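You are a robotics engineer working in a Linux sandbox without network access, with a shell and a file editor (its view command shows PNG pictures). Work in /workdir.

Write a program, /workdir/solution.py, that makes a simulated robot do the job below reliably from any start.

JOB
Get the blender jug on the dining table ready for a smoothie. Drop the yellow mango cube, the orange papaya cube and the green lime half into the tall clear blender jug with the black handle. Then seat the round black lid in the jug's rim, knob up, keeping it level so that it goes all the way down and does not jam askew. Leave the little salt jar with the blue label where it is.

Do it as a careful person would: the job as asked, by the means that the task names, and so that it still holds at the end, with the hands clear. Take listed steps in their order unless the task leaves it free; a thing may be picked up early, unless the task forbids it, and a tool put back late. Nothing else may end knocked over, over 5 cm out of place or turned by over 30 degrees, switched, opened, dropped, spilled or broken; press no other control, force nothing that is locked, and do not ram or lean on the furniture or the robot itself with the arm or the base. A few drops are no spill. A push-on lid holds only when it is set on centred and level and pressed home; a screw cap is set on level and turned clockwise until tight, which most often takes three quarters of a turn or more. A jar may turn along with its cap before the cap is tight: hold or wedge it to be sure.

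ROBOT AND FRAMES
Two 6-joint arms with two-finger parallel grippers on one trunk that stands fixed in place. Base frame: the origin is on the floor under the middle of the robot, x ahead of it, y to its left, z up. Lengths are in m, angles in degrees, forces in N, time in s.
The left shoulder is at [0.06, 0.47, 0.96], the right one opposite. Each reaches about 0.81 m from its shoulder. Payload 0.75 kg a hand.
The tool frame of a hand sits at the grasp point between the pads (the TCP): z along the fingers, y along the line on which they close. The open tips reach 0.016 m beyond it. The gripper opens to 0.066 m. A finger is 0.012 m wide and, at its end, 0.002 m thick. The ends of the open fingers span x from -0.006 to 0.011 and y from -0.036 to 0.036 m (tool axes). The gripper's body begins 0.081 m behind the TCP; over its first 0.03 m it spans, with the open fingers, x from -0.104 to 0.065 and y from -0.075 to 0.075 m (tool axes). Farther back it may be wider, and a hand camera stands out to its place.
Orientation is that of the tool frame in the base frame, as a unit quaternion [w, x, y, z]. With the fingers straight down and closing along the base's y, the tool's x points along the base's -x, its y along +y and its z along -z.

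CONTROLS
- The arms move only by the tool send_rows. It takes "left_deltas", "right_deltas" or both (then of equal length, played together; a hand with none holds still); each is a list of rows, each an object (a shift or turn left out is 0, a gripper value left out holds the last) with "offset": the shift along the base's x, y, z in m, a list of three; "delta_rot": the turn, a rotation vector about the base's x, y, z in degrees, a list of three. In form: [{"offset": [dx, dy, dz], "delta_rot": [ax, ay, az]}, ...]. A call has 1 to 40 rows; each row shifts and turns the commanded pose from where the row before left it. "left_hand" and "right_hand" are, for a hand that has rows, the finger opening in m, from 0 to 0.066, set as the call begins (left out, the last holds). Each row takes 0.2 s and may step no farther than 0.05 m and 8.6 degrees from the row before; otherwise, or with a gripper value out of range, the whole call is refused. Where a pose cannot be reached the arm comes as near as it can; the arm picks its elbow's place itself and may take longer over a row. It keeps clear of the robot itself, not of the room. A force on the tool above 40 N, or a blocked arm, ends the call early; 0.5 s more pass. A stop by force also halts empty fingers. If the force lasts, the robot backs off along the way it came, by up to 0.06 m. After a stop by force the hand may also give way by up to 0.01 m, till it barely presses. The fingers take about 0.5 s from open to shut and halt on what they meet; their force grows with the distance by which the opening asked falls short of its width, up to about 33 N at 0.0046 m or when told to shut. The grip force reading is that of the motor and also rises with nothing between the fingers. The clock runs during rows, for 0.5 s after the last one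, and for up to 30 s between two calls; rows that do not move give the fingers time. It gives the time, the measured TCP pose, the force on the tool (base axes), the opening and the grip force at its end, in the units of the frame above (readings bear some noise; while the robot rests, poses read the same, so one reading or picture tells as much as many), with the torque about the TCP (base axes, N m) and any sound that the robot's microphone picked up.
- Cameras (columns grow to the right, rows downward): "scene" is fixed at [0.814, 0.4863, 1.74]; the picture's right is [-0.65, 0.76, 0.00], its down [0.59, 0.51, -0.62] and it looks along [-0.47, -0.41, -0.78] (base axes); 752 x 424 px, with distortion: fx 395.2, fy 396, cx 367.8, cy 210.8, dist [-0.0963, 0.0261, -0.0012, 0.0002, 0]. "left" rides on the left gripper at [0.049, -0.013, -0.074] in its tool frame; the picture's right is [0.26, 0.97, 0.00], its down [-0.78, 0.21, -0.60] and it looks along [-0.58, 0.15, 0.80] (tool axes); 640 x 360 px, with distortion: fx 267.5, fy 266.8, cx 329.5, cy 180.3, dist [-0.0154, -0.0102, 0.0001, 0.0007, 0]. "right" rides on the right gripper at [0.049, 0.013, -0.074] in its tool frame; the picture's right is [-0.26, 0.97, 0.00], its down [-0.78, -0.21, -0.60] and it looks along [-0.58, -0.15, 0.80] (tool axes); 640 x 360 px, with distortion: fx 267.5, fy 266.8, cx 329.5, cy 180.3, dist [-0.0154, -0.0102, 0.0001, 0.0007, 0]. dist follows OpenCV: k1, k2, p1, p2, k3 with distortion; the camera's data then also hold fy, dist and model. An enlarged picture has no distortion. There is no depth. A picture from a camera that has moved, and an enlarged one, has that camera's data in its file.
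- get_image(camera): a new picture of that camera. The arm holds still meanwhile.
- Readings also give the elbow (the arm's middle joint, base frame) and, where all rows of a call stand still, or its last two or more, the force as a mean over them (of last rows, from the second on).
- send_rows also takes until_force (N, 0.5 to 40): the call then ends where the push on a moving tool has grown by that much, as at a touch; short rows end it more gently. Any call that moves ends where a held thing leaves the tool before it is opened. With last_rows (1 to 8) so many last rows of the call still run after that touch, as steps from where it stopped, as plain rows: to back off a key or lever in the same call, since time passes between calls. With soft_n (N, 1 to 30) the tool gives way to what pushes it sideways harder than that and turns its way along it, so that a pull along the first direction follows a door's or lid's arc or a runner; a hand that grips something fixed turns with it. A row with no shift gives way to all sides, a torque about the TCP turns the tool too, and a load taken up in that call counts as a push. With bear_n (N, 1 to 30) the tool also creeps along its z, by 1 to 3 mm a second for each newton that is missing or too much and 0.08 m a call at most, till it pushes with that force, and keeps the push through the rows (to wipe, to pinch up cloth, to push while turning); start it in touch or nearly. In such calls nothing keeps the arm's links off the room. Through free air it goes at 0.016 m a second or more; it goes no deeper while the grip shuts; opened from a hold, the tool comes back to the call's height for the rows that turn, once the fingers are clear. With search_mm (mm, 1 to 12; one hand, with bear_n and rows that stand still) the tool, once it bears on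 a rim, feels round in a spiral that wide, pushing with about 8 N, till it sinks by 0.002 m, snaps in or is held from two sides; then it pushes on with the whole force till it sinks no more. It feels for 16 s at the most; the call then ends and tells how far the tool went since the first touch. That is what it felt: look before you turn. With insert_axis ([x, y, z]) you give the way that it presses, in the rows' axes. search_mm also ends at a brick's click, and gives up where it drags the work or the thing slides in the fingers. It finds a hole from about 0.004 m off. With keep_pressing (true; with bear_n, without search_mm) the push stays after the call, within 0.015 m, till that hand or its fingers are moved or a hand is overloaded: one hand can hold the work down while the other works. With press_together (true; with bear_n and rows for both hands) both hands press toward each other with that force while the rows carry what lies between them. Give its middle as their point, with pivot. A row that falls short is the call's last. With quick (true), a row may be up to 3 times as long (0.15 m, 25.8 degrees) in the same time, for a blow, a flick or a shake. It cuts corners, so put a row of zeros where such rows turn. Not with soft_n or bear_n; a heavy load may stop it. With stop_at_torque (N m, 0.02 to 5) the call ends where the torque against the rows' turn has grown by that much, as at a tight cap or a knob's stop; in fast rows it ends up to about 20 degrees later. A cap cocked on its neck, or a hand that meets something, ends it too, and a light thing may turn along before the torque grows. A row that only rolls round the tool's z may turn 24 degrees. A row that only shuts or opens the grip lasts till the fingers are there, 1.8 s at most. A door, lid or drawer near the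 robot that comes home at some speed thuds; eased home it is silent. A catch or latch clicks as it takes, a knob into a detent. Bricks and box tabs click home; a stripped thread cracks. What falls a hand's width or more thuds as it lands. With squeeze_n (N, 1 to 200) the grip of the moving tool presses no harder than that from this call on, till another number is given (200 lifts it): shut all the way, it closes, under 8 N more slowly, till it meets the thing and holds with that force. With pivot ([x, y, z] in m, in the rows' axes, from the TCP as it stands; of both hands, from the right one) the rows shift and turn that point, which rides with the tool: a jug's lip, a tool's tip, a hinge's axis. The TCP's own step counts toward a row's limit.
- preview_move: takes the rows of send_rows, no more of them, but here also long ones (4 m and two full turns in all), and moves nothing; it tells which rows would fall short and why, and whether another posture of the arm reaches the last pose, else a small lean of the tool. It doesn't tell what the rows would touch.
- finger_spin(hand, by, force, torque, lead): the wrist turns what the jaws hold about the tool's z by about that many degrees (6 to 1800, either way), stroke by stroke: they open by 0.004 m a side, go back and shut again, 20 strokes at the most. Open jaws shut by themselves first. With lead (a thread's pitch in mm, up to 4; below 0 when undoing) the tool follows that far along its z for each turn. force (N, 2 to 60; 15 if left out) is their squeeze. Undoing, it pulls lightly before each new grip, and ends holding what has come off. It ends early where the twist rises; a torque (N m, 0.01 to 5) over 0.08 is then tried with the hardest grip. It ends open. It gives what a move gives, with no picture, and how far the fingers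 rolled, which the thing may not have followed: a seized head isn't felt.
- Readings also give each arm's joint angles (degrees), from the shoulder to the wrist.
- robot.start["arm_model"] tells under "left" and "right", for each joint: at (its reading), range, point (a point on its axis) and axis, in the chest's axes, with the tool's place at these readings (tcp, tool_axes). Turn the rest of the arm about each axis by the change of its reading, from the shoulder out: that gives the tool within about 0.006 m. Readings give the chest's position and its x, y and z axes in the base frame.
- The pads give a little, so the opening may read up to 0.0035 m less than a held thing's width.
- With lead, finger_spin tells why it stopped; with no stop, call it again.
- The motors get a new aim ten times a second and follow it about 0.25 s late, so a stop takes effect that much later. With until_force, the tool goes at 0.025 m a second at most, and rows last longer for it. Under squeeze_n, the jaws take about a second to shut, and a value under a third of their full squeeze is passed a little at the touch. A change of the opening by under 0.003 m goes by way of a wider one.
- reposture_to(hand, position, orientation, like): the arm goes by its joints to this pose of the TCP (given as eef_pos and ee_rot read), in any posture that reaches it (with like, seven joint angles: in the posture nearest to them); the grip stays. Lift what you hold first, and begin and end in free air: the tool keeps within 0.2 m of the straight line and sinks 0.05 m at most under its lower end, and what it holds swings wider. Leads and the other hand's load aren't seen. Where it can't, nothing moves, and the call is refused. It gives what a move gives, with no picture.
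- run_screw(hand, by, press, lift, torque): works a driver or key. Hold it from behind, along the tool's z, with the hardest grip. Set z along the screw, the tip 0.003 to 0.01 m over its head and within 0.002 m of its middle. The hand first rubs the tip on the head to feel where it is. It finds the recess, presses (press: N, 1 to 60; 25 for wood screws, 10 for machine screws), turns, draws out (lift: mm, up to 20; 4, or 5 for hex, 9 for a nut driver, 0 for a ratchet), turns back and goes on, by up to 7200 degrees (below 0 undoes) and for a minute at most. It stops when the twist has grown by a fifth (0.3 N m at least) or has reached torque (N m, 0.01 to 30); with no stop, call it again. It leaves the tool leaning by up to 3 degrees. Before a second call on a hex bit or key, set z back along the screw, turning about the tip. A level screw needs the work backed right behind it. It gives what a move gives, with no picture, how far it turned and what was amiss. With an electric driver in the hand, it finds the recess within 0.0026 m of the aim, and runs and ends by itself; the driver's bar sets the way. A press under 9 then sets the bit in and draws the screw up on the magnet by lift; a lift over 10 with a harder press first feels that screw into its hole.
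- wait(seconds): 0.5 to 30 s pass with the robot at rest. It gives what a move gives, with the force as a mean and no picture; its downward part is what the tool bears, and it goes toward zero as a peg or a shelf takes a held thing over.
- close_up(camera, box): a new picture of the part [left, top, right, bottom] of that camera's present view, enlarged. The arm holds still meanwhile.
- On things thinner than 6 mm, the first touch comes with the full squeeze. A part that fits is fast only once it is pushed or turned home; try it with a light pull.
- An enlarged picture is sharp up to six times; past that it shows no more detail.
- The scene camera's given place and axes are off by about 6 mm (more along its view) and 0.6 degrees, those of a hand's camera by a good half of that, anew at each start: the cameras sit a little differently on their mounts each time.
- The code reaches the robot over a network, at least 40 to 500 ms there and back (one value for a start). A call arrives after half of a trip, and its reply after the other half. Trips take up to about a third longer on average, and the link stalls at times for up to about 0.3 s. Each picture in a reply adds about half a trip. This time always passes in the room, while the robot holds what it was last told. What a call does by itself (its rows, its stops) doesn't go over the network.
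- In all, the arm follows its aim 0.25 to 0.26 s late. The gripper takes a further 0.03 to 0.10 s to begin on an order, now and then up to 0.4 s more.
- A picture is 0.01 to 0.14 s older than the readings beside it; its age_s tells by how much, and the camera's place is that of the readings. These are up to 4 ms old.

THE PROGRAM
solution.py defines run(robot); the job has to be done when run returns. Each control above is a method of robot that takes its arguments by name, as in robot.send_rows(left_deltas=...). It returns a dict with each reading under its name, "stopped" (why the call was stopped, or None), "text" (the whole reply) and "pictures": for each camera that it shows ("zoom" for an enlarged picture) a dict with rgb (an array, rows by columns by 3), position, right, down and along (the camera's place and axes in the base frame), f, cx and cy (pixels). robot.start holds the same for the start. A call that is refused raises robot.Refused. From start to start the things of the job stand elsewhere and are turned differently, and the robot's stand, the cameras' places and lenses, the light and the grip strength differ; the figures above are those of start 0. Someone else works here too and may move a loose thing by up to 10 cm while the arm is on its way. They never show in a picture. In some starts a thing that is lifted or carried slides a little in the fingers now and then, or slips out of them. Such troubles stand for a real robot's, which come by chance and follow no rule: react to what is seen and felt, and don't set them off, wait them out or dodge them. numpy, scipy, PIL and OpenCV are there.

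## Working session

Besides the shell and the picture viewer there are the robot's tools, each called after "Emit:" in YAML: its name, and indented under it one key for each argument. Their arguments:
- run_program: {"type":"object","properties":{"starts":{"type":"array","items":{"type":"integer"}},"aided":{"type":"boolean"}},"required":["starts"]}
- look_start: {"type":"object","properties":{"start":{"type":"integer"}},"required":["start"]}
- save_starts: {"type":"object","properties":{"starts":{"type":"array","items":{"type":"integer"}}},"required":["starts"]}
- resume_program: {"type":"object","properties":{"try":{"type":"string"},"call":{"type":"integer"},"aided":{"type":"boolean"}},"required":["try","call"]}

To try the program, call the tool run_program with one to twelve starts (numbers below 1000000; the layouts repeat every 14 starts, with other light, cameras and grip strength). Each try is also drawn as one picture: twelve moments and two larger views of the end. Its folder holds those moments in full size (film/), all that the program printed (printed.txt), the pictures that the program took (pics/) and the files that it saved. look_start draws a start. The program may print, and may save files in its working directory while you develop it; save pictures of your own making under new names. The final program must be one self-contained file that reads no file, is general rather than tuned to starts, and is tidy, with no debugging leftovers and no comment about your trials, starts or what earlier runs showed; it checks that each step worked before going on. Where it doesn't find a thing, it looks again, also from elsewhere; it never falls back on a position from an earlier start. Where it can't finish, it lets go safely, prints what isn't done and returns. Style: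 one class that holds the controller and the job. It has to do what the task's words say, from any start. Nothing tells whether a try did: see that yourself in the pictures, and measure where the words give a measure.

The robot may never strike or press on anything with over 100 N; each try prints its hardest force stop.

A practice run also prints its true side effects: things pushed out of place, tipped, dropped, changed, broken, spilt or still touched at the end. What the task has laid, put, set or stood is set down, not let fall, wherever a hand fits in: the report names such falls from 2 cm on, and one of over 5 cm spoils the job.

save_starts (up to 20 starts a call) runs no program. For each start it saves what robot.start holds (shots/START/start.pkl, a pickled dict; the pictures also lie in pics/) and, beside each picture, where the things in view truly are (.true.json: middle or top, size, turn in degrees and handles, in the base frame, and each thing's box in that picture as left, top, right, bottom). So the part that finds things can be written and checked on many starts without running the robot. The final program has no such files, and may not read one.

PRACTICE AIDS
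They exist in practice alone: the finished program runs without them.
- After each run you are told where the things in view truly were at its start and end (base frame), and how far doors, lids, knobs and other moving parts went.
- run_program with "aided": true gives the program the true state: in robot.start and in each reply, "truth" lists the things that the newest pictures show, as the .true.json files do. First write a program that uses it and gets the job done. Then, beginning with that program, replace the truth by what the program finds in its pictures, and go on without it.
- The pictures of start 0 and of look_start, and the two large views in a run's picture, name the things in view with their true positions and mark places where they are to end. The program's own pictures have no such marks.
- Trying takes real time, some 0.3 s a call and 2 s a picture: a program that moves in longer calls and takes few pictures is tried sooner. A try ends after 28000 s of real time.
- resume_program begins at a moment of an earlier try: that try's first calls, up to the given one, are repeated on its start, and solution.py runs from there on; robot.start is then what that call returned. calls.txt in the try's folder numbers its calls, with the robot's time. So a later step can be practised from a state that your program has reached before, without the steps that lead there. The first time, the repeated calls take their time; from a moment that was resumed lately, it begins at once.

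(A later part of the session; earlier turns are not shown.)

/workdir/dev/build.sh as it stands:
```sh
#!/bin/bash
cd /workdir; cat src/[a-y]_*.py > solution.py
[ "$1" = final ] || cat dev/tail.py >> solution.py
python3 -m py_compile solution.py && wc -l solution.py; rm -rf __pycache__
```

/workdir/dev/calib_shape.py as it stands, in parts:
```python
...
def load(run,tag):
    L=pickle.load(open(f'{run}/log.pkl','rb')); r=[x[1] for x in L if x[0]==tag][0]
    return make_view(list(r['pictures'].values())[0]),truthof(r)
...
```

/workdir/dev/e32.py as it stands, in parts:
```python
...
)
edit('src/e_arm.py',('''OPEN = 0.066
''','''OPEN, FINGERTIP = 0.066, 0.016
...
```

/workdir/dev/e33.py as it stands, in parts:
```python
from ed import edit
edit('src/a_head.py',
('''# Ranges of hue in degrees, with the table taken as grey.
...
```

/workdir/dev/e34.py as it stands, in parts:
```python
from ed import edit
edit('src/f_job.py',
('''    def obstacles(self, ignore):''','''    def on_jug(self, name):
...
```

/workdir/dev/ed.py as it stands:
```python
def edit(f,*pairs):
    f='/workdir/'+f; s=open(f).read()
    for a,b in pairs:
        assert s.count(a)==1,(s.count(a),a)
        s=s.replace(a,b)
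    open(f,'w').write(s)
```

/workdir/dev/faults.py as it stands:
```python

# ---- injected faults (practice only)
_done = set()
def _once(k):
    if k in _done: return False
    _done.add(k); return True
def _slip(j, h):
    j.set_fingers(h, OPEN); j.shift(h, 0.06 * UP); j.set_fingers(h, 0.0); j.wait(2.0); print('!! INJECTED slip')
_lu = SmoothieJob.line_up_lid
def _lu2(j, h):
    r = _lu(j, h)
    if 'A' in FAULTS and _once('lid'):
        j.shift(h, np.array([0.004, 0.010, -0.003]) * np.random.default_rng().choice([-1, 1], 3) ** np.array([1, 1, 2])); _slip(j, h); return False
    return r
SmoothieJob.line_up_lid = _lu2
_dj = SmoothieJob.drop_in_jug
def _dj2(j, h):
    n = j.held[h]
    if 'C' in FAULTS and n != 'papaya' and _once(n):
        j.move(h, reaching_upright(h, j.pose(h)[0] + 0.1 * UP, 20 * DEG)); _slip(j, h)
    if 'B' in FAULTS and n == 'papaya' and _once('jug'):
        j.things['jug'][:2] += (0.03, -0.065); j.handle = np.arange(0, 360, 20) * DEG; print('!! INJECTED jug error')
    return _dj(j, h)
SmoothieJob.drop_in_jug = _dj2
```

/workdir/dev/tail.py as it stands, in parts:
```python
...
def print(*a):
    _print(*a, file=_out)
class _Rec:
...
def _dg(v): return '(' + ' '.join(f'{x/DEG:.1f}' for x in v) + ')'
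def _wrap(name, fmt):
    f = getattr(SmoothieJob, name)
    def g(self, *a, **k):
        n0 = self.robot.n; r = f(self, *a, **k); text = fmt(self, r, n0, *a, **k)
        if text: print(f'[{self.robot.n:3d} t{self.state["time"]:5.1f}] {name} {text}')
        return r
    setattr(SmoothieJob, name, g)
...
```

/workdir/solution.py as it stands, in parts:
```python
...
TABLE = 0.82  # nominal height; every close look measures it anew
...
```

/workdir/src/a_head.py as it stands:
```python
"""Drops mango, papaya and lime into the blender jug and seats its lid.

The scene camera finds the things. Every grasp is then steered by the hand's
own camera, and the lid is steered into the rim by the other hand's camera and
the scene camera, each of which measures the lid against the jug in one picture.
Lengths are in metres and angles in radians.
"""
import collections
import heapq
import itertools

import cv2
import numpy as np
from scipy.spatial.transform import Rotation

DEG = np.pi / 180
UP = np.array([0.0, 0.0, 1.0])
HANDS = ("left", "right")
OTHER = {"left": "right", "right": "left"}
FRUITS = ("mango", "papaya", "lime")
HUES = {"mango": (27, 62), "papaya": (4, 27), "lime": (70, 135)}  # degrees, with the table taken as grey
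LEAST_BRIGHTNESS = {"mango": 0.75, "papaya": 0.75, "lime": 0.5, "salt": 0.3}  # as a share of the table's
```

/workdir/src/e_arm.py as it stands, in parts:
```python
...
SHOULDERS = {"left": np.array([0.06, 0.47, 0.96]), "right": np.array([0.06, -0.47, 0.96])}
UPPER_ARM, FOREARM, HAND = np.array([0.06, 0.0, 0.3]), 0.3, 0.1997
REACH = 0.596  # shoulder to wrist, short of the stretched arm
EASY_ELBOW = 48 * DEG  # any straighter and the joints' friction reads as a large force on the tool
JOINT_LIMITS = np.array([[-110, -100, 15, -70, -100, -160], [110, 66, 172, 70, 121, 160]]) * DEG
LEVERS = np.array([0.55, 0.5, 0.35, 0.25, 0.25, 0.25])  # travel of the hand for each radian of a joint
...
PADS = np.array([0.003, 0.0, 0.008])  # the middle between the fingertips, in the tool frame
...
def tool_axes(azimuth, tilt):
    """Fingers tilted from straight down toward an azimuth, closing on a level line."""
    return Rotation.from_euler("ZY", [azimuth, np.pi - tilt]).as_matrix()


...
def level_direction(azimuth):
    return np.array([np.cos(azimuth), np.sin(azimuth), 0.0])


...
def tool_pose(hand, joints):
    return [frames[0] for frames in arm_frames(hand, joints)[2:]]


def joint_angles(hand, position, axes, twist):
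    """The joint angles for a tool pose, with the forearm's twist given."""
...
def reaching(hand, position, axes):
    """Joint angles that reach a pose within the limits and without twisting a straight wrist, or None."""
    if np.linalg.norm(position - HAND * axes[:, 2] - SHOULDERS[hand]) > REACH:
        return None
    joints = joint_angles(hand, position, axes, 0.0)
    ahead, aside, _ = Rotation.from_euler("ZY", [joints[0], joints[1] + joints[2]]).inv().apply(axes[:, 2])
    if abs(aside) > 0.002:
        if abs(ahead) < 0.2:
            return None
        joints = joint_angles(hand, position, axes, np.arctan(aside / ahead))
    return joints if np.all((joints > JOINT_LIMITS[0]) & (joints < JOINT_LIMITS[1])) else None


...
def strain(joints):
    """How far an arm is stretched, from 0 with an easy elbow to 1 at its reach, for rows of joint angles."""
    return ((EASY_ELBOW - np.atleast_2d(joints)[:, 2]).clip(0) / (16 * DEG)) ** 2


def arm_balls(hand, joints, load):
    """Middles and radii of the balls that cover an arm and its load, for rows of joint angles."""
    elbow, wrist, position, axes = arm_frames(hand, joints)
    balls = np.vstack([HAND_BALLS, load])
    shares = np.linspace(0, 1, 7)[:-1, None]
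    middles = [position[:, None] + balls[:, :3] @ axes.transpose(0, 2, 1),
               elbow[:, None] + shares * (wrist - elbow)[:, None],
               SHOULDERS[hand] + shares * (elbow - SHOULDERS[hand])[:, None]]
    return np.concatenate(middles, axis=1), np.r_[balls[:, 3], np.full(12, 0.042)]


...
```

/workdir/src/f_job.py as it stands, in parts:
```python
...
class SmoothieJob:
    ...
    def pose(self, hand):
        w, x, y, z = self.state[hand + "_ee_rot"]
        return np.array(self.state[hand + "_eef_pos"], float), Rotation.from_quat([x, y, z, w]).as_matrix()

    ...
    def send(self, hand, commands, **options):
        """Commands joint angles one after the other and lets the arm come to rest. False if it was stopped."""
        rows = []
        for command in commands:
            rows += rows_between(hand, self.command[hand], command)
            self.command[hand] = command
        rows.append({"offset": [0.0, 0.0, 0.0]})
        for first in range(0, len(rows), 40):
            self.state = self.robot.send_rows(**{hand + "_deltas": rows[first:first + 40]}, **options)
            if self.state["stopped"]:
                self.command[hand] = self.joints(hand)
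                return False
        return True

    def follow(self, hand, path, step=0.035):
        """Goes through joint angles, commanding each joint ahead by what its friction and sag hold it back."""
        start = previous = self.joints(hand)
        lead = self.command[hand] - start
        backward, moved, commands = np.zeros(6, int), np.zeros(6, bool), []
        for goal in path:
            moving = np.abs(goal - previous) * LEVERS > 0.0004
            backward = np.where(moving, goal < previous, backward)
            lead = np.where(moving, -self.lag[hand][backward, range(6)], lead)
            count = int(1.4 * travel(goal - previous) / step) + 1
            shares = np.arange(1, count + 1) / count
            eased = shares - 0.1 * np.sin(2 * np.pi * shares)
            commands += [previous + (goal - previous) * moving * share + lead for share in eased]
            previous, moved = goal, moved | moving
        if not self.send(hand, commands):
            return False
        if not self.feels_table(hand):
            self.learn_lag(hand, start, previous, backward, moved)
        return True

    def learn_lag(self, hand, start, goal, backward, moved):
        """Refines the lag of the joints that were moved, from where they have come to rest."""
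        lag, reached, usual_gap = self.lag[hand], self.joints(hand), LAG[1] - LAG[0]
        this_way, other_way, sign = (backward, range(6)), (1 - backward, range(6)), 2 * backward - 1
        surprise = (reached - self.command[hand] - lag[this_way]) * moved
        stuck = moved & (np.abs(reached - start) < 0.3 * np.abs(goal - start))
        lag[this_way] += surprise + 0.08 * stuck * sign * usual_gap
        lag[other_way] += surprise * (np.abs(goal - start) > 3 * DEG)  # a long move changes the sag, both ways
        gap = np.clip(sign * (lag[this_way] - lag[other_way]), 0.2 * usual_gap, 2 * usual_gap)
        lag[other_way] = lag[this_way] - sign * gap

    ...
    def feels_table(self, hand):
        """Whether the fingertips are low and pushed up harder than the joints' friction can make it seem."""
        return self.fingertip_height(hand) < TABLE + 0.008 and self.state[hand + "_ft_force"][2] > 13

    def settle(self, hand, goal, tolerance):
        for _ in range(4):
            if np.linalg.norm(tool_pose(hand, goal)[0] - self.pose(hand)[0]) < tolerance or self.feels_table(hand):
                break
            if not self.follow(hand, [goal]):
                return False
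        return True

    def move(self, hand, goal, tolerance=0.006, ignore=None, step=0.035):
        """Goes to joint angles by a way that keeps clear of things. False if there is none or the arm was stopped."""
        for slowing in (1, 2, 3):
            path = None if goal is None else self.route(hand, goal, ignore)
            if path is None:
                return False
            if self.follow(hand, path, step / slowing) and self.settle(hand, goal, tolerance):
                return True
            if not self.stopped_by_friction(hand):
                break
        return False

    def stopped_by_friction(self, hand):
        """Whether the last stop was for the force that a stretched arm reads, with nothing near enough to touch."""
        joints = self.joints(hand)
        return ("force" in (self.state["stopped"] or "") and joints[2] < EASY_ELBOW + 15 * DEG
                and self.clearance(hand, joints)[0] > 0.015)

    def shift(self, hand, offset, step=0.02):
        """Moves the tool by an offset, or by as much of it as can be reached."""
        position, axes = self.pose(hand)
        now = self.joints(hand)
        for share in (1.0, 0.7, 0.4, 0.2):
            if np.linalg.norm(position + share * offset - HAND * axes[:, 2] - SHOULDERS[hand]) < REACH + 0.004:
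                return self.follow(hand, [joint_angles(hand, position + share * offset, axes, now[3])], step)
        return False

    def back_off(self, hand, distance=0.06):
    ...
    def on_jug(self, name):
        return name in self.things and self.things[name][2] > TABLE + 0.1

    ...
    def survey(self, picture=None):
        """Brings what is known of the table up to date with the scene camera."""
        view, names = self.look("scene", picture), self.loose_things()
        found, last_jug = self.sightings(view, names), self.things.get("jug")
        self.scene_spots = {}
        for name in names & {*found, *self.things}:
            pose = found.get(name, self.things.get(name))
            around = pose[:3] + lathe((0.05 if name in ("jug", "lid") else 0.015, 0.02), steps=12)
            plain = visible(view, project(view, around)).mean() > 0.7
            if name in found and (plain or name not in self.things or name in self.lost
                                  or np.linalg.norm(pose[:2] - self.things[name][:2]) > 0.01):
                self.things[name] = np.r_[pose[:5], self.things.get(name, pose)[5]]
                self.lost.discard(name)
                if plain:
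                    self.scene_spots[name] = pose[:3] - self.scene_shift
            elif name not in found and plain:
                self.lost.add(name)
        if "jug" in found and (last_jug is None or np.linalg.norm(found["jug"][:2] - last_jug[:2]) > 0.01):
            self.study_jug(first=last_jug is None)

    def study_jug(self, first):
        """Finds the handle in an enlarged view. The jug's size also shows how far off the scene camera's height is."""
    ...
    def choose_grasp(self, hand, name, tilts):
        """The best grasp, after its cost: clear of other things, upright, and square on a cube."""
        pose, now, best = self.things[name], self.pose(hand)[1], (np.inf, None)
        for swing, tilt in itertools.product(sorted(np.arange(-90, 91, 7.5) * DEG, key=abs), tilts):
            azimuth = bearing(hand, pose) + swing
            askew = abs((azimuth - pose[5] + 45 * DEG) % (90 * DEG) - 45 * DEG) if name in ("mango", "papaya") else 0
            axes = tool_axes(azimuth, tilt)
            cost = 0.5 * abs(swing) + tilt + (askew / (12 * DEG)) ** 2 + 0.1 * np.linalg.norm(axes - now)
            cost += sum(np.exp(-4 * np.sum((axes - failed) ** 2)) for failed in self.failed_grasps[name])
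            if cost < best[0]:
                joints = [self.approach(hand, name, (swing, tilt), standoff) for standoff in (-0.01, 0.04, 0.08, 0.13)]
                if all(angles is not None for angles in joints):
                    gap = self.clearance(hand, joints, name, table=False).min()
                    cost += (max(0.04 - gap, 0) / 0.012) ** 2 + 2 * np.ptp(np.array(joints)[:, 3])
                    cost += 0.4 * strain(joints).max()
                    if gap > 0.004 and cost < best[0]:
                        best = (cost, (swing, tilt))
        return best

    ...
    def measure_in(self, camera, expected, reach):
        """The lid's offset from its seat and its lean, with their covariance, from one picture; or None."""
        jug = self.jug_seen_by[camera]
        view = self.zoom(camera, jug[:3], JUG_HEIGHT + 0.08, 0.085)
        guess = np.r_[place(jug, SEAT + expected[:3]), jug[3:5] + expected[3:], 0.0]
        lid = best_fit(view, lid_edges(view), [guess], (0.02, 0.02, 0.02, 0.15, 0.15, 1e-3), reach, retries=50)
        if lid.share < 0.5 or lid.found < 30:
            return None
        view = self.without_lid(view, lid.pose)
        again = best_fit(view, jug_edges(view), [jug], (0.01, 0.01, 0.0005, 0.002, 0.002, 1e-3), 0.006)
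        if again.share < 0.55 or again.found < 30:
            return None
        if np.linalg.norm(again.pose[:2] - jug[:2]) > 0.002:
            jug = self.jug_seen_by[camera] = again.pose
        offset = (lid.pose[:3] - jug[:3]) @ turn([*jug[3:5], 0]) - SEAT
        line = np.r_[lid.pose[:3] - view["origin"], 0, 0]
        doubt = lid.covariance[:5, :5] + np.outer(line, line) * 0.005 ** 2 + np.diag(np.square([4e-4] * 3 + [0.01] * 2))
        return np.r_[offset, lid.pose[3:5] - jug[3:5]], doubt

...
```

```bash
cd /workdir; python3 - <<'E'
import pickle, glob, re, collections
C=collections.Counter()
keys=collections.Counter()
for f in sorted(glob.glob('runs/0*/log.pkl')):
    L=pickle.load(open(f,'rb'))
    for i,e in enumerate(L):
        if len(e)!=3: continue
        n,kw,r=e
        if n=='send_rows':
            for k in r: keys[k]+=1
            for line in r['text'].split('\n'):
                if re.match(r'^(time|left_|right_|chest)',line): continue
                key=re.sub(r'[-\d.]+','#',line)[:170]
                C[key]+=1
                if 'reach' in line: print(f,i,r.get('stopped'),line[:200])
for k,v in C.most_common(40): print(v,k)
print(keys)
E
```

```text
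runs/022_start27/log.pkl 109 None left hand out of reach, approached as far as the arm can: row 2 (row 2: the arm can't take that pose from this posture; short by 0.01 m and 0.0 degrees)
runs/022_start27/log.pkl 127 None left hand out of reach, approached as far as the arm can: row 1 (row 1: the arm can't take that pose from this posture; short by 0.015 m and 1.0 degrees)
runs/022_start27/log.pkl 140 None left hand out of reach, approached as far as the arm can: row 13 (row 13: joint 6 at its end (1 is at the shoulder); short by 0.01 m and 6.0 degrees)
runs/022_start27/log.pkl 141 None left hand out of reach, approached as far as the arm can: row 1 (row 1: joint 6 at its end (1 is at the shoulder); short by 0.006 m and 3.0 degrees)
runs/022_start27/log.pkl 142 None left hand out of reach, approached as far as the arm can: row 1 (row 1: joint 6 at its end (1 is at the shoulder); short by 0.006 m and 5.0 degrees)
runs/022_start27/log.pkl 143 None left hand out of reach, approached as far as the arm can: row 1 (row 1: joint 6 at its end (1 is at the shoulder); short by 0.004 m and 3.0 degrees)
runs/022_start27/log.pkl 144 None left hand out of reach, approached as far as the arm can: row 2 (row 2: joint 6 at its end (1 is at the shoulder); short by 0.004 m and 5.0 degrees)
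runs/022_start27/log.pkl 147 None left hand out of reach, approached as far as the arm can: row 2 (row 2: joint 6 at its end (1 is at the shoulder); short by 0.004 m and 2.0 degrees)
runs/022_start27/log.pkl 149 None left hand out of reach, approached as far as the arm can: row 1 (row 1: joint 6 at its end (1 is at the shoulder); short by 0.009 m and 2.0 degrees)
runs/022_start27/log.pkl 154 None left hand out of reach, approached as far as the arm can: row 15 (row 15: joint 6 at its end (1 is at the shoulder); short by 0.009 m and 4.0 degrees)
runs/022_start27/log.pkl 156 None left hand out of reach, approached as far as the arm can: row 3 (row 3: joint 6 at its end (1 is at the shoulder); short by 0.004 m and 2.0 degrees)
runs/022_start27/log.pkl 157 None left hand out of reach, approached as far as the arm can: row 3 (row 3: joint 6 at its end (1 is at the shoulder); short by 0.004 m and 2.0 degrees)
runs/022_start27/log.pkl 158 None left hand out of reach, approached as far as the arm can: row 2 (row 2: joint 6 at its end (1 is at the shoulder); short by 0.004 m and 2.0 degrees)
runs/022_start27/log.pkl 159 None left hand out of reach, approached as far as the arm can: row 11 (row 11: joint 6 at its end (1 is at the shoulder); short by 0.006 m and 4.0 degrees)
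runs/022_start27/log.pkl 162 None left hand out of reach, approached as far as the arm can: row 3 (row 3: joint 5, 6 at its end (1 is at the shoulder); short by 0.01 m and 4.0 degrees)
runs/022_start27/log.pkl 163 None left hand out of reach, approached as far as the arm can: row 1 (row 1: joint 5, 6 at its end (1 is at the shoulder); short by 0.007 m and 2.0 degrees)
runs/022_start27/log.pkl 165 None left hand out of reach, approached as far as the arm can: row 2 (row 2: joint 6 at its end (1 is at the shoulder); short by 0.01 m and 3.0 degrees)
runs/022_start27/log.pkl 167 None left hand out of reach, approached as far as the arm can: row 7 (row 7: joint 6 at its end (1 is at the shoulder); short by 0.009 m and 3.0 degrees)
runs/022_start27/log.pkl 169 None left hand out of reach, approached as far as the arm can: row 8 (row 8: joint 6 at its end (1 is at the shoulder); short by 0.01 m and 3.0 degrees)
runs/022_start27/log.pkl 174 None left hand out of reach, approached as far as the arm can: row 16 (row 16: the arm is stretched; short by 0.011 m and 2.0 degrees)
runs/022_start27/log.pkl 176 None left hand out of reach, approached as far as the arm can: row 7 (row 7: joint 5 at its end (1 is at the shoulder); short by 0.008 m and 2.0 degrees)
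runs/022_start27/log.pkl 177 None left hand out of reach, approached as far as the arm can: row 1 (row 1: joint 5 at its end (1 is at the shoulder); short by 0.007 m and 2.0 degrees)
runs/022_start27/log.pkl 180 None left hand out of reach, approached as far as the arm can: row 1 (row 1: joint 5 at its end (1 is at the shoulder); short by 0.038 m and 4.0 degrees)
runs/022_start27/log.pkl 181 None left hand out of reach, approached as far as the arm can: row 1 (row 1: joint 5 at its end (1 is at the shoulder); short by 0.004 m and 1.0 degrees)
runs/022_start27/log.pkl 182 None left hand out of reach, approached as far as the arm can: row 1 (row 1: joint 5 at its end (1 is at the shoulder); short by 0.006 m and 1.0 degrees)
runs/022_start27/log.pkl 183 None left hand out of reach, approached as far as the arm can: row 1 (row 1: joint 5 at its end (1 is at the shoulder); short by 0.006 m and 1.0 degrees)
runs/022_start27/log.pkl 189 stopped in row 4 (left hand): the arm was blocked; the commanded pose is now the measured one left hand out of reach, approached as far as the arm can: row 3 (row 3: joint 5, 6 at its end (1 is at the shoulder); short by 0.003 m and 1.0 degrees)
runs/022_start27/log.pkl 197 stopped in row 6 (left hand): the arm was blocked; the commanded pose is now the measured one left hand out of reach, approached as far as the arm can: row 5 (row 5: joint 6 at its end (1 is at the shoulder); short by 0.014 m and 8.0 degrees)
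runs/022_start27/log.pkl 201 None left hand out of reach, approached as far as the arm can: row 1 (row 1: joint 5 at its end (1 is at the shoulder); short by 0.005 m and 7.0 degrees)
runs/022_start27/log.pkl 202 None left hand out of reach, approached as far as the arm can: row 1 (row 1: joint 5 at its end (1 is at the shoulder); short by 0.008 m and 7.0 degrees)
runs/022_start27/log.pkl 203 None left hand out of reach, approached as far as the arm can: row 4 (row 4: joint 5 at its end (1 is at the shoulder); short by 0.008 m and 6.0 degrees)
runs/022_start27/log.pkl 204 None left hand out of reach, approached as far as the arm can: row 1 (row 1: joint 5 at its end (1 is at the shoulder); short by 0.005 m and 3.0 degrees)
runs/022_start27/log.pkl 205 None left hand out of reach, approached as far as the arm can: row 1 (row 1: joint 5 at its end (1 is at the shoulder); short by 0.004 m and 3.0 degrees)
runs/022_start27/log.pkl 206 None left hand out of reach, approached as far as the arm can: row 1 (row 1: joint 5 at its end (1 is at the shoulder); short by 0.005 m and 6.0 degrees)
runs/022_start27/log.pkl 207 None left hand out of reach, approached as far as the arm can: row 1 (row 1: joint 5 at its end (1 is at the shoulder); short by 0.005 m and 7.0 degrees)
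runs/022_start27/log.pkl 208 None left hand out of reach, approached as far as the arm can: row 5 (row 5: joint 5 at its end (1 is at the shoulder); short by 0.002 m and 4.0 degrees)
runs/022_start27/log.pkl 209 None left hand out of reach, approached as far as the arm can: row 1 (row 1: joint 5 at its end (1 is at the shoulder); short by 0.006 m and 3.0 degrees)
runs/022_start27/log.pkl 210 None left hand out of reach, approached as far as the arm can: row 1 (row 1: joint 5 at its end (1 is at the shoulder); short by 0.007 m and 5.0 degrees)
runs/022_start27/log.pkl 211 None left hand out of reach, approached as far as the arm can: row 1 (row 1: joint 5 at its end (1 is at the shoulder); short by 0.006 m and 3.0 degrees)
runs/022_start27/log.pkl 212 None left hand out of reach, approached as far as the arm can: row 30 (row 30: joint 5 at its end (1 is at the shoulder); short by 0.002 m and 3.0 degrees)
runs/022_start27/log.pkl 213 None left hand out of reach, approached as far as the arm can: row 37 (row 37: the arm is stretched; short by 0.008 m and 6.0 degrees)
runs/022_start27/log.pkl 214 None left hand out of reach, approached as far as the arm can: row 1 (row 1: the arm is stretched; short by 0.009 m and 7.0 degrees)
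runs/022_start27/log.pkl 215 None left hand out of reach, approached as far as the arm can: row 3 (row 3: the arm is stretched; short by 0.011 m and 2.0 degrees)
runs/022_start27/log.pkl 216 None left hand out of reach, approached as far as the arm can: row 19 (row 19: the arm is stretched; short by 0.009 m and 3.0 degrees)
runs/022_start27/log.pkl 217 None left hand out of reach, approached as far as the arm can: row 3 (row 3: the arm is stretched; short by 0.013 m and 3.0 degrees)
runs/022_start27/log.pkl 218 None left hand out of reach, approached as far as the arm can: row 1 (row 1: the arm is stretched; short by 0.004 m and 2.0 degrees)
runs/022_start27/log.pkl 219 None left hand out of reach, approached as far as the arm can: row 1 (row 1: the arm is stretched; short by 0.004 m and 2.0 degrees)
runs/022_start27/log.pkl 221 None left hand out of reach, approached as far as the arm can: row 7 (row 7: the arm is stretched; short by 0.02 m and 5.0 degrees)
runs/022_start27/log.pkl 222 None left hand out of reach, approached as far as the arm can: row 2 (row 2: the arm is stretched; short by 0.02 m and 6.0 degrees)
runs/022_start27/log.pkl 224 None left hand out of reach, approached as far as the arm can: row 1 (row 1: the arm is stretched; short by 0.014 m and 3.0 degrees)
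runs/022_start27/log.pkl 225 None left hand out of reach, approached as far as the arm can: row 1 (row 1: the arm is stretched; short by 0.035 m and 6.0 degrees)
runs/022_start27/log.pkl 226 None left hand out of reach, approached as far as the arm can: row 1 (row 1: the arm is stretched; short by 0.007 m and 2.0 degrees)
runs/022_start27/log.pkl 233 None left hand out of reach, approached as far as the arm can: row 22 (row 22: the arm is stretched; short by 0.021 m and 4.0 degrees)
runs/022_start27/log.pkl 234 None left hand out of reach, approached as far as the arm can: row 23 (row 23: joint 5 at its end (1 is at the shoulder); short by 0.017 m and 5.0 degrees)
runs/022_start27/log.pkl 235 None left hand out of reach, approached as far as the arm can: row 15 (row 15: joint 4 at its end (1 is at the shoulder); short by 0.021 m and 9.0 degrees)
runs/022_start27/log.pkl 236 None left hand out of reach, approached as far as the arm can: row 1 (row 1: joint 4 at its end (1 is at the shoulder); short by 0.007 m and 8.0 degrees)
runs/022_start27/log.pkl 237 None left hand out of reach, approached as far as the arm can: row 3 (row 3: joint 5 at its end (1 is at the shoulder); short by 0.016 m and 8.0 degrees)
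runs/022_start27/log.pkl 238 None left hand out of reach, approached as far as the arm can: row 1 (row 1: joint 5 at its end (1 is at the shoulder); short by 0.021 m and 6.0 degrees)
runs/022_start27/log.pkl 239 None left hand out of reach, approached as far as the arm can: row 1 (row 1: joint 5 at its end (1 is at the shoulder); short by 0.018 m and 5.0 degrees)
runs/022_start27/log.pkl 240 None left hand out of reach, approached as far as the arm can: row 1 (row 1: joint 5 at its end (1 is at the shoulder); short by 0.016 m and 7.0 degrees)
runs/022_start27/log.pkl 241 None left hand out of reach, approached as far as the arm can: row 1 (row 1: joint 5 at its end (1 is at the shoulder); short by 0.007 m and 4.0 degrees)
runs/022_start27/log.pkl 242 None left hand out of reach, approached as far as the arm can: row 4 (row 4: joint 4, 5 at its end (1 is at the shoulder); short by 0.022 m and 7.0 degrees)
runs/022_start27/log.pkl 243 None left hand out of reach, approached as far as the arm can: row 12 (row 12: joint 6 at its end (1 is at the shoulder); short by 0.009 m and 2.0 degrees)
runs/022_start27/log.pkl 244 None left hand out of reach, approached as far as the arm can: row 39 (row 39: joint 2 at its end (1 is at the shoulder); short by 0.027 m and 5.0 degrees)
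runs/022_start27/log.pkl 245 None left hand out of reach, approached as far as the arm can: row 1 (row 1: joint 2 at its end (1 is at the shoulder); short by 0.036 m and 6.0 degrees)
runs/022_start27/log.pkl 246 None left hand out of reach, approached as far as the arm can: row 1 (row 1: joint 2 at its end (1 is at the shoulder); short by 0.04 m and 5.0 degrees)
runs/022_start27/log.pkl 248 None left hand out of reach, approached as far as the arm can: row 13 (row 13: joint 5 at its end (1 is at the shoulder); short by 0.041 m and 8.0 degrees)
runs/022_start27/log.pkl 249 None left hand out of reach, approached as far as the arm can: row 19 (row 19: the arm is stretched; short by 0.005 m and 1.0 degrees)
runs/022_start27/log.pkl 251 None left hand out of reach, approached as far as the arm can: row 26 (row 26: the arm is stretched; short by 0.018 m and 6.0 degrees)
runs/022_start27/log.pkl 252 None left hand out of reach, approached as far as the arm can: row 2 (row 2: the arm is stretched; short by 0.034 m and 8.0 degrees)
runs/022_start27/log.pkl 254 None left hand out of reach, approached as far as the arm can: row 2 (row 2: the arm is stretched; short by 0.006 m and 2.0 degrees)
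runs/022_start27/log.pkl 255 None left hand out of reach, approached as far as the arm can: row 10 (row 10: joint 5 at its end (1 is at the shoulder); short by 0.017 m and 6.0 degrees)
runs/022_start27/log.pkl 256 None left hand out of reach, approached as far as the arm can: row 4 (row 4: joint 5 at its end (1 is at the shoulder); short by 0.011 m and 4.0 degrees)
runs/022_start27/log.pkl 257 None left hand out of reach, approached as far as the arm can: row 1 (row 1: joint 5 at its end (1 is at the shoulder); short by 0.008 m and 4.0 degrees)
runs/022_start27/log.pkl 258 None left hand out of reach, approached as far as the arm can: row 1 (row 1: joint 5 at its end (1 is at the shoulder); short by 0.003 m and 2.0 degrees)
runs/022_start27/log.pkl 260 None left hand out of reach, approached as far as the arm can: row 16 (row 16: joint 2, 4 at its end (1 is at the shoulder); short by 0.007 m and 3.0 degrees)
runs/022_start27/log.pkl 261 None left hand out of reach, approached as far as the arm can: row 3 (row 3: joint 2, 4 at its end (1 is at the shoulder); short by 0.011 m and 4.0 degrees)
runs/022_start27/log.pkl 262 None left hand out of reach, approached as far as the arm can: row 1 (row 1: joint 2, 4 at its end (1 is at the shoulder); short by 0.01 m and 3.0 degrees)
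runs/022_start27/log.pkl 263 None left hand out of reach, approached as far as the arm can: row 4 (row 4: joint 4 at its end (1 is at the shoulder); short by 0.011 m and 5.0 degrees)
3788 left joints allow a turn about the tool's z of: [#, #]
1087 right joints allow a turn about the tool's z of: [#, #]
310 stops so far: #, the hardest at # N
168 heard: thud
52 left hand out of reach, approached as far as the arm can: row # (row #: joint # at its end (# is at the shoulder); short by # m and # degrees)
34 stops so far: #
18 left hand out of reach, approached as far as the arm can: row # (row #: the arm is stretched; short by # m and # degrees)
14 stopped in row # (left hand): the force on the tool passed its limit at # N (the readings are from after the stop); the commanded pose is now the measured one
9 stopped in row # (left hand): the held thing left the tool; the commanded pose is now the measured one
7 left hand out of reach, approached as far as the arm can: row # (row #: joint #, # at its end (# is at the shoulder); short by # m and # degrees)
3 stopped in row # (right hand): the held thing left the tool; the commanded pose is now the measured one
3 stopped in row # (right hand): the force on the tool passed its limit at # N (the readings are from after the stop); the commanded pose is now the measured one
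3 stopped in row # (left hand): the arm was blocked; the commanded pose is now the measured one
2 heard: thud, thud
2 left hand out of reach, approached as far as the arm can: row # (row #: the arm can't take that pose from this posture; short by # m and # degrees)
Counter({'stopped': 4875, 'text': 4875, 'time': 4875, 'left_eef_pos': 4875, 'left_ee_rot': 4875, 'left_ft_force': 4875, 'left_torque': 4875, 'left_gripper_width': 4875, 'left_finger_force': 4875, 'left_joint angles': 4875, 'left_elbow': 4875, 'right_eef_pos': 4875, 'right_ee_rot': 4875, 'right_ft_force': 4875, 'right_torque': 4875, 'right_gripper_width': 4875, 'right_finger_force': 4875, 'right_joint angles': 4875, 'right_elbow': 4875, 'chest position': 4875, 'chest axes': 4875, 'pictures': 4875, "left joints allow a turn about the tool's z of": 3788, 'truth': 3143, "right joints allow a turn about the tool's z of": 1087, 'left_mean force': 574, 'right_mean force': 574, 'stops so far': 344, 'heard': 170, 'left hand out of reach, approached as far as the arm can': 79, 'stopped in row 2 (left hand)': 6, 'stopped in row 7 (left hand)': 4, 'stopped in row 4 (left hand)': 4, 'stopped in row 3 (left hand)': 4, 'stopped in row 6 (left hand)': 3, 'stopped in row 5 (left hand)': 3, 'stopped in row 8 (left hand)': 2, 'stopped in row 5 (right hand)': 2, 'stopped in row 4 (right hand)': 2, 'stopped in row 11 (right hand)': 1, 'stopped in row 7 (right hand)': 1})
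```

```bash
cd /workdir/dev; cp -r ../src /workdir/dev/src_before_reach_fix; python3 - <<'E'
from ed import edit
edit('src/e_arm.py',
('''JOINT_LIMITS = np''','''BENT_WRIST = 12 * DEG  # any straighter and the forearm's twist and the hand's roll share an axis
JOINT_LIMITS = np'''),
('''        if abs(ahead) < 0.2:''','''        if abs(ahead) < np.sin(BENT_WRIST):'''),
('''def arm_balls(''','''def straightness(joints):
    """How nearly straight a wrist is, from 0 when it is bent to 1, for rows of joint angles."""
    return np.exp(-(2 * np.atleast_2d(joints)[:, 4] / BENT_WRIST) ** 2)


def arm_balls('''),
)
edit('src/f_job.py',
('''                self.command[hand] = self.joints(hand)
                return False
        return True

    def follow(''','''                self.command[hand] = self.joints(hand)
                return False
            if "out of reach" in self.state["text"]:
                self.regain_posture(hand)
                return False
        return True

    def regain_posture(self, hand):
        """After rows that fell short, takes the arm by its joints to a known pose a little higher, wrist bent."""
        position, axes = self.pose(hand)
        for offset in (0.02 * UP, 0.045 * UP, 0.07 * UP, 0.1 * UP, 0.03 * (UP - axes[:, 2])):
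            joints = reaching(hand, position + offset, axes)
            if joints is not None and abs(joints[4]) > BENT_WRIST:
                command = joints - self.lag[hand].mean(0)
                goal, goal_axes = tool_pose(hand, command)
                like = np.insert(command * ((-1, 1, 1, -1, 1, -1) if hand == "left" else 1), 2, 0) / DEG
                with contextlib.suppress(self.robot.Refused):
                    self.state = self.robot.reposture_to(
                        hand=hand, position=goal.tolist(), like=like.tolist(),
                        orientation=np.roll(Rotation.from_matrix(goal_axes).as_quat(), 1).tolist())
                    self.command[hand] = self.joints(hand) if self.state["stopped"] else command
                    return
        self.command[hand] = self.joints(hand) - self.lag[hand].mean(0)

    def follow('''),
('''        this_way, other_way, sign = (backward, range(6)), (1 - backward, range(6)), 2 * backward - 1
        surprise = (reached - self.command[hand] - lag[this_way]) * moved
''','''        this_way, other_way, sign = (backward, range(6)), (1 - backward, range(6)), 2 * backward - 1
        if abs(reached[4]) < BENT_WRIST:
            moved = moved & (True, True, True, False, True, False)
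        surprise = np.clip(reached - self.command[hand] - lag[this_way], -3 * DEG, 3 * DEG) * moved
'''),
('''    def settle(self, hand, goal, tolerance):
        for _ in range(4):
            if np.linalg.norm(tool_pose(hand, goal)[0] - self.pose(hand)[0]) < tolerance or self.feels_table(hand):
                break
            if not self.follow(hand, [goal]):
                return False
        return True
''','''    def settle(self, hand, goal, tolerance):
        """Corrects what the arm has missed a goal by. False if it was stopped or stays far off."""
        position = tool_pose(hand, goal)[0]
        for _ in range(4):
            if np.linalg.norm(position - self.pose(hand)[0]) < tolerance or self.feels_table(hand):
                break
            if not self.follow(hand, [goal]):
                return False
        return np.linalg.norm(position - self.pose(hand)[0]) < tolerance + 0.03
'''),
('''            if not self.stopped_by_friction(hand):
                break
''','''            if self.state["stopped"] and not self.stopped_by_friction(hand):
                break
'''),
('''        return ("force" in (self.state["stopped"] or "") and''','''        return ("force" in self.state["stopped"] and'''),
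('''        """Moves the tool by an offset, or by as much of it as can be reached."""
        position, axes = self.pose(hand)
        now = self.joints(hand)
        for share in (1.0, 0.7, 0.4, 0.2):
            if np.linalg.norm(position + share * offset - HAND * axes[:, 2] - SHOULDERS[hand]) < REACH + 0.004:
                return self.follow(hand, [joint_angles(hand, position + share * offset, axes, now[3])], step)
        return False
''','''        """Moves the tool by an offset, or by about as much of it as can be reached without a straight wrist."""
        (position, axes), twist = self.pose(hand), self.joints(hand)[3]
        for share in (1.0, 1.5, 0.7, 0.4, 0.2):
            if np.linalg.norm(position + share * offset - HAND * axes[:, 2] - SHOULDERS[hand]) < REACH + 0.004:
                goal = joint_angles(hand, position + share * offset, axes, twist)
                if straightness(goal)[0] < 0.7 or share < 0.5:
                    return self.follow(hand, [goal], step)
        return False
'''),
('''                    cost += 0.4 * strain(joints).max()
''','''                    cost += 0.4 * strain(joints).max() + 0.5 * straightness(joints).max()
'''),
('''        if lid.share < 0.5 or lid.found < 30:''','''        if lid.share < 0.68 or lid.found < 30:'''),
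('''                self.lost.add(name)
                break
''','''                self.lost.add(name)
                if self.on_jug(name):
                    del self.things[name]
                break
'''),
)
edit('src/a_head.py',('import collections\n','import collections\nimport contextlib\n'))
E
./build.sh; cat > t31.py <<'E'
import sys, numpy as np
sys.path.insert(0,'/workdir')
exec(open('/workdir/solution.py').read().split('# ======================= development')[0])
np.set_printoptions(linewidth=200, precision=1, suppress=True)
for r in (0.42,0.46,0.5,0.55,0.6):
  print('radius',r)
  for tilt in (25,33,41,45,49,53,57,61):
    ax=tool_axes(-45*DEG,tilt*DEG)
    g=SHOULDERS['left']*(1,1,0)+r*level_direction(-45*DEG)+(TABLE+0.036)*UP-ax@(PADS+0.002*UP)
    js=[reaching('left',g-s*ax[:,2],ax) for s in (0,0.04,0.08,0.12)]+[reaching('left',g+0.05*UP,ax)]
    print('  ',tilt,[None if j is None else round(j[4]/DEG,1) for j in js])
E
python3 t31.py; rm -rf ../__pycache__
```

```text
1483 solution.py
radius 0.42
   25 [np.float64(23.6), np.float64(29.6), np.float64(36.3), np.float64(43.5), np.float64(33.2)]
   33 [np.float64(11.0), np.float64(16.8), np.float64(23.6), np.float64(31.2), np.float64(21.2)]
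   41 [np.float64(-2.2), np.float64(3.1), np.float64(9.9), np.float64(17.9), np.float64(8.6)]
   45 [np.float64(-9.2), np.float64(-4.2), np.float64(2.4), np.float64(10.7), np.float64(2.0)]
   49 [np.float64(-16.4), np.float64(-11.9), np.float64(-5.5), np.float64(3.0), np.float64(-4.8)]
   53 [np.float64(-23.7), np.float64(-20.0), np.float64(-14.0), np.float64(-5.5), np.float64(-11.9)]
   57 [np.float64(-31.3), np.float64(-28.5), np.float64(-23.2), np.float64(-14.9), np.float64(-19.2)]
   61 [np.float64(-39.1), np.float64(-37.4), np.float64(-33.3), np.float64(-25.7), np.float64(-26.7)]
radius 0.46
   25 [np.float64(26.8), np.float64(32.0), np.float64(37.8), np.float64(44.1), np.float64(35.6)]
   33 [np.float64(14.1), np.float64(18.9), np.float64(24.6), np.float64(31.0), np.float64(23.4)]
   41 [np.float64(0.9), np.float64(5.1), np.float64(10.4), np.float64(17.0), np.float64(10.6)]
   45 [np.float64(-5.9), np.float64(-2.2), np.float64(2.9), np.float64(9.5), np.float64(4.0)]
   49 [np.float64(-12.9), np.float64(-9.7), np.float64(-5.0), np.float64(1.5), np.float64(-2.8)]
   53 [np.float64(-20.1), np.float64(-17.5), np.float64(-13.3), np.float64(-7.1), np.float64(-9.7)]
   57 [np.float64(-27.3), np.float64(-25.6), np.float64(-22.1), np.float64(-16.4), np.float64(-16.8)]
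   61 [np.float64(-34.7), np.float64(-33.9), np.float64(-31.4), np.float64(-26.6), np.float64(-24.0)]
radius 0.5
   25 [np.float64(30.6), np.float64(35.0), np.float64(40.1), np.float64(45.7), np.float64(38.9)]
   33 [np.float64(17.8), np.float64(21.6), np.float64(26.4), np.float64(31.9), np.float64(26.3)]
   41 [np.float64(4.5), np.float64(7.7), np.float64(12.0), np.float64(17.3), np.float64(13.4)]
   45 [np.float64(-2.2), np.float64(0.5), np.float64(4.5), np.float64(9.6), np.float64(6.7)]
   49 [np.float64(-9.1), np.float64(-6.9), np.float64(-3.4), np.float64(1.6), np.float64(0.0)]
   53 [np.float64(-16.1), np.float64(-14.5), np.float64(-11.5), np.float64(-7.0), np.float64(-6.8)]
   57 [np.float64(-23.1), np.float64(-22.2), np.float64(-20.0), np.float64(-16.0), np.float64(-13.8)]
   61 [np.float64(-30.2), np.float64(-30.2), np.float64(-28.8), np.float64(-25.7), np.float64(-20.8)]
radius 0.55
   25 [np.float64(36.4), np.float64(39.9), np.float64(44.1), np.float64(48.9), np.float64(44.1)]
   33 [np.float64(23.2), np.float64(26.1), np.float64(29.8), np.float64(34.2), np.float64(31.0)]
   41 [np.float64(9.8), np.float64(11.9), np.float64(15.0), np.float64(19.1), np.float64(17.8)]
   45 [np.float64(3.1), np.float64(4.7), np.float64(7.5), np.float64(11.2), np.float64(11.1)]
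   49 [np.float64(-3.7), np.float64(-2.6), np.float64(-0.3), np.float64(3.1), np.float64(4.3)]
   53 [np.float64(-10.6), np.float64(-10.0), np.float64(-8.2), np.float64(-5.3), np.float64(-2.4)]
   57 [np.float64(-17.4), np.float64(-17.5), np.float64(-16.4), np.float64(-14.0), np.float64(-9.3)]
   61 [np.float64(-24.3), np.float64(-25.1), np.float64(-24.8), np.float64(-23.2), np.float64(-16.1)]
radius 0.6
   25 [np.float64(43.7), np.float64(46.3), np.float64(49.7), np.float64(53.7), np.float64(51.1)]
   33 [np.float64(29.7), np.float64(31.7), np.float64(34.4), np.float64(37.9), np.float64(37.0)]
   41 [np.float64(16.0), np.float64(17.2), np.float64(19.2), np.float64(22.2), np.float64(23.3)]
   45 [np.float64(9.2), np.float64(9.9), np.float64(11.6), np.float64(14.2), np.float64(16.5)]
   49 [np.float64(2.4), np.float64(2.6), np.float64(3.8), np.float64(6.0), np.float64(9.7)]
   53 [np.float64(-4.4), np.float64(-4.7), np.float64(-4.1), np.float64(-2.3), np.float64(2.9)]
   57 [np.float64(-11.2), np.float64(-12.1), np.float64(-12.0), np.float64(-10.9), np.float64(-3.9)]
   61 [np.float64(-17.9), np.float64(-19.5), np.float64(-20.1), np.float64(-19.6), np.float64(-10.7)]
```

```bash
cd /workdir; python3 - <<'E'
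import glob,re,collections
C=collections.defaultdict(list)
for f in sorted(glob.glob('runs/0*/trace.txt')):
    if int(f[5:8])<16: continue
    t=None
    for line in open(f):
        m=re.search(r'look_closely (\w) lid tilt (\d+)',line)
        if m: t=int(m.group(2))
        m=re.search(r'grip lid -> (\w+)',line)
        if m: C[t].append(f[5:-10].replace('_start','s')+('' if m.group(1)=='True' else '!'))
for k in sorted(C): print(k,len(C[k]),' '.join(C[k]))
E
```

```text
25 2 017s48 022s27
35 1 016s11
37 1 016s10!
38 1 016s4
39 3 016s10 018s107 020s121
41 1 020s123
42 1 020s116!
43 4 017s53 018s102 020s116 020s123!
45 6 016s3 016s6! 016s8 017s24 018s108 020s112
47 2 016s6 020s122
48 1 022s27
49 13 016s13 017s48 017s6 017s76 018s101 018s104 018s106 018s110 018s111 020s113 020s118 020s120 022s6
51 3 016s2 017s2 018s100
53 7 016s5 017s27 017s55 017s77 020s114 021s2 021s27
55 6 017s33 017s63 018s105 020s119 021s7 022s13
57 2 017s19 021s7
59 8 017s33! 018s103 018s109! 018s109 020s117 021s2 021s5 021s7
60 1 021s5
61 2 022s13 022s6
62 1 020s115
```

```bash
cd /workdir/dev; cat >> faults.py <<'E'
if 'S' in FAULTS:
    straightness = lambda joints: np.zeros(len(np.atleast_2d(joints)))
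if 'D' in FAULTS:
    _ga, _count = _Rec.__getattr__, [0]
    def _ga2(s, name):
        call = _ga(s, name)
        if name != 'send_rows': return call
        def cut(**kw):
            key = next(k for k in kw if 'deltas' in k)
            if len(kw[key]) > 4:
                _count[0] += 1
                if _count[0] % 7 == 3:
                    kw[key] = kw[key][:len(kw[key]) // 2]
                    r = dict(call(**kw)); r['text'] += '\nout of reach'; print('!! INJECTED short call', s.n)
                    return r
            return call(**kw)
        return cut
    _Rec.__getattr__ = _ga2
E
cat >> tail.py <<'E'
_wrap('regain_posture', lambda j, r, n0, h: f'!! {h[0]} calls {j.robot.n-n0} joints {_dg(j.joints(h))} cmd {_dg(j.command[h])} {j.state["stopped"]}')
E
./build.sh; echo "FAULTS='S'" >> ../solution.py; cat faults.py >> ../solution.py; python3 -m py_compile ../solution.py; rm -rf ../__pycache__; tail -3 ../runs/022_start27/solution.py; grep -n "^FAULTS" ../runs/022_start27/solution.py
```

```text
1484 solution.py
        j.things['jug'][:2] += (0.03, -0.065); j.handle = np.arange(0, 360, 20) * DEG; print('!! INJECTED jug error')
    return _dj(j, h)
SmoothieJob.drop_in_jug = _dj2
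1450:FAULTS='A'
```

Emit:
run_program:
  starts: [27,13]
  aided: true

```text
start 27: the program ran to its end; ended at 241 s after 143 calls; force stops 0; side effects: none; picture: runs/024_start27/film.png
truly, at the start (base frame, m): mango chunk middle [0.37, 0.374, 0.831], turned -138.0 degrees; blender jug middle [0.616, 0.07, 0.923], turned -39.0 degrees; papaya chunk middle [0.636, 0.36, 0.831], turned -100.0 degrees; lime half middle [0.295, 0.409, 0.833], turned -143.0 degrees; blender lid middle [0.382, -0.204, 0.839], turned -30.0 degrees
truly, at the end (base frame, m): mango chunk middle [0.59, 0.054, 0.858], turned 81.0 degrees; blender jug middle [0.616, 0.07, 0.923], turned -39.0 degrees; papaya chunk middle [0.605, 0.119, 0.859], turned -104.0 degrees; lime half middle [0.59, 0.087, 0.875], turned 173.0 degrees; blender lid middle [0.596, 0.086, 1.032], turned -2.0 degrees
[ 85 t133.8] regain_posture !! l calls 1 joints (-64.6 28.0 81.6 -0.4 16.0 -0.3) cmd (-64.7 25.5 80.8 -0.0 16.1 -0.6) None
[ 90 t138.4] look_closely l lid NOT SEEN 0.46 96
[ 90 t138.4] take lid FAILED
[123 t209.9] measure_lid (-6.8 -8.7 59.6)(-0.5 0.1) TRUE (-7.3 -8.9 61.5) tilt 1 | r (-6.8 -8.7 59.6)(-0.5 0.1) 0.90/105 0.79/163 
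[130 t218.1] measure_lid (0.5 -1.2 19.8)(0.1 0.3) TRUE (0.7 -0.9 19.5) tilt 0 | r (0.5 -1.2 19.8)(0.1 0.3) 0.94/96 0.79/141 | s No
[133 t222.7] measure_lid (2.2 1.4 -1.3)(0.7 0.0) TRUE (0.7 0.1 -0.5) tilt 0 | r (2.2 1.4 -1.3)(0.7 0.0) 0.93/92 0.79/110 | s None 
[136 t226.0] measure_lid (1.3 1.9 -1.6)(0.3 0.1) TRUE (-0.3 1.1 0.5) tilt 0 | r (1.3 1.9 -1.6)(0.3 0.1) 0.94/92 0.77/108 | s None 
The lid is seated.
pictures 59 calls 143 time 241.2

start 13: the program ran to its end; ended at 296 s after 156 calls; force stops 0; side effects: none; picture: runs/024_start13/film.png
truly, at the start (base frame, m): mango chunk middle [0.37, 0.374, 0.831], turned -138.0 degrees; blender jug middle [0.616, 0.07, 0.923], turned -39.0 degrees; papaya chunk middle [0.636, 0.36, 0.831], turned -100.0 degrees; lime half middle [0.295, 0.409, 0.833], turned -143.0 degrees; blender lid middle [0.382, -0.204, 0.839], turned -30.0 degrees
truly, at the end (base frame, m): mango chunk middle [0.566, 0.098, 0.859], turned -21.0 degrees; blender jug middle [0.617, 0.07, 0.923], turned -39.0 degrees; papaya chunk middle [0.631, 0.088, 0.861], turned 1.0 degrees; lime half middle [0.607, 0.052, 0.867], turned -179.0 degrees; blender lid middle [0.595, 0.085, 1.032], turned 8.0 degrees
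   .. call 77 heard thud DROP lime z 1.05 r 13 tilt 40 jug moved (1.0 0.0 0.0)
[ 89 t164.0] take lid FAILED
[106 t203.9] put_down -> True
[113 t220.6] regain_posture !! l calls 1 joints (-49.0 -14.5 131.6 -1.8 16.5 1.7) cmd (-49.0 -15.9 130.9 -1.9 16.4 1.9) None
The lid is seated.
pictures 65 calls 156 time 296.0
```

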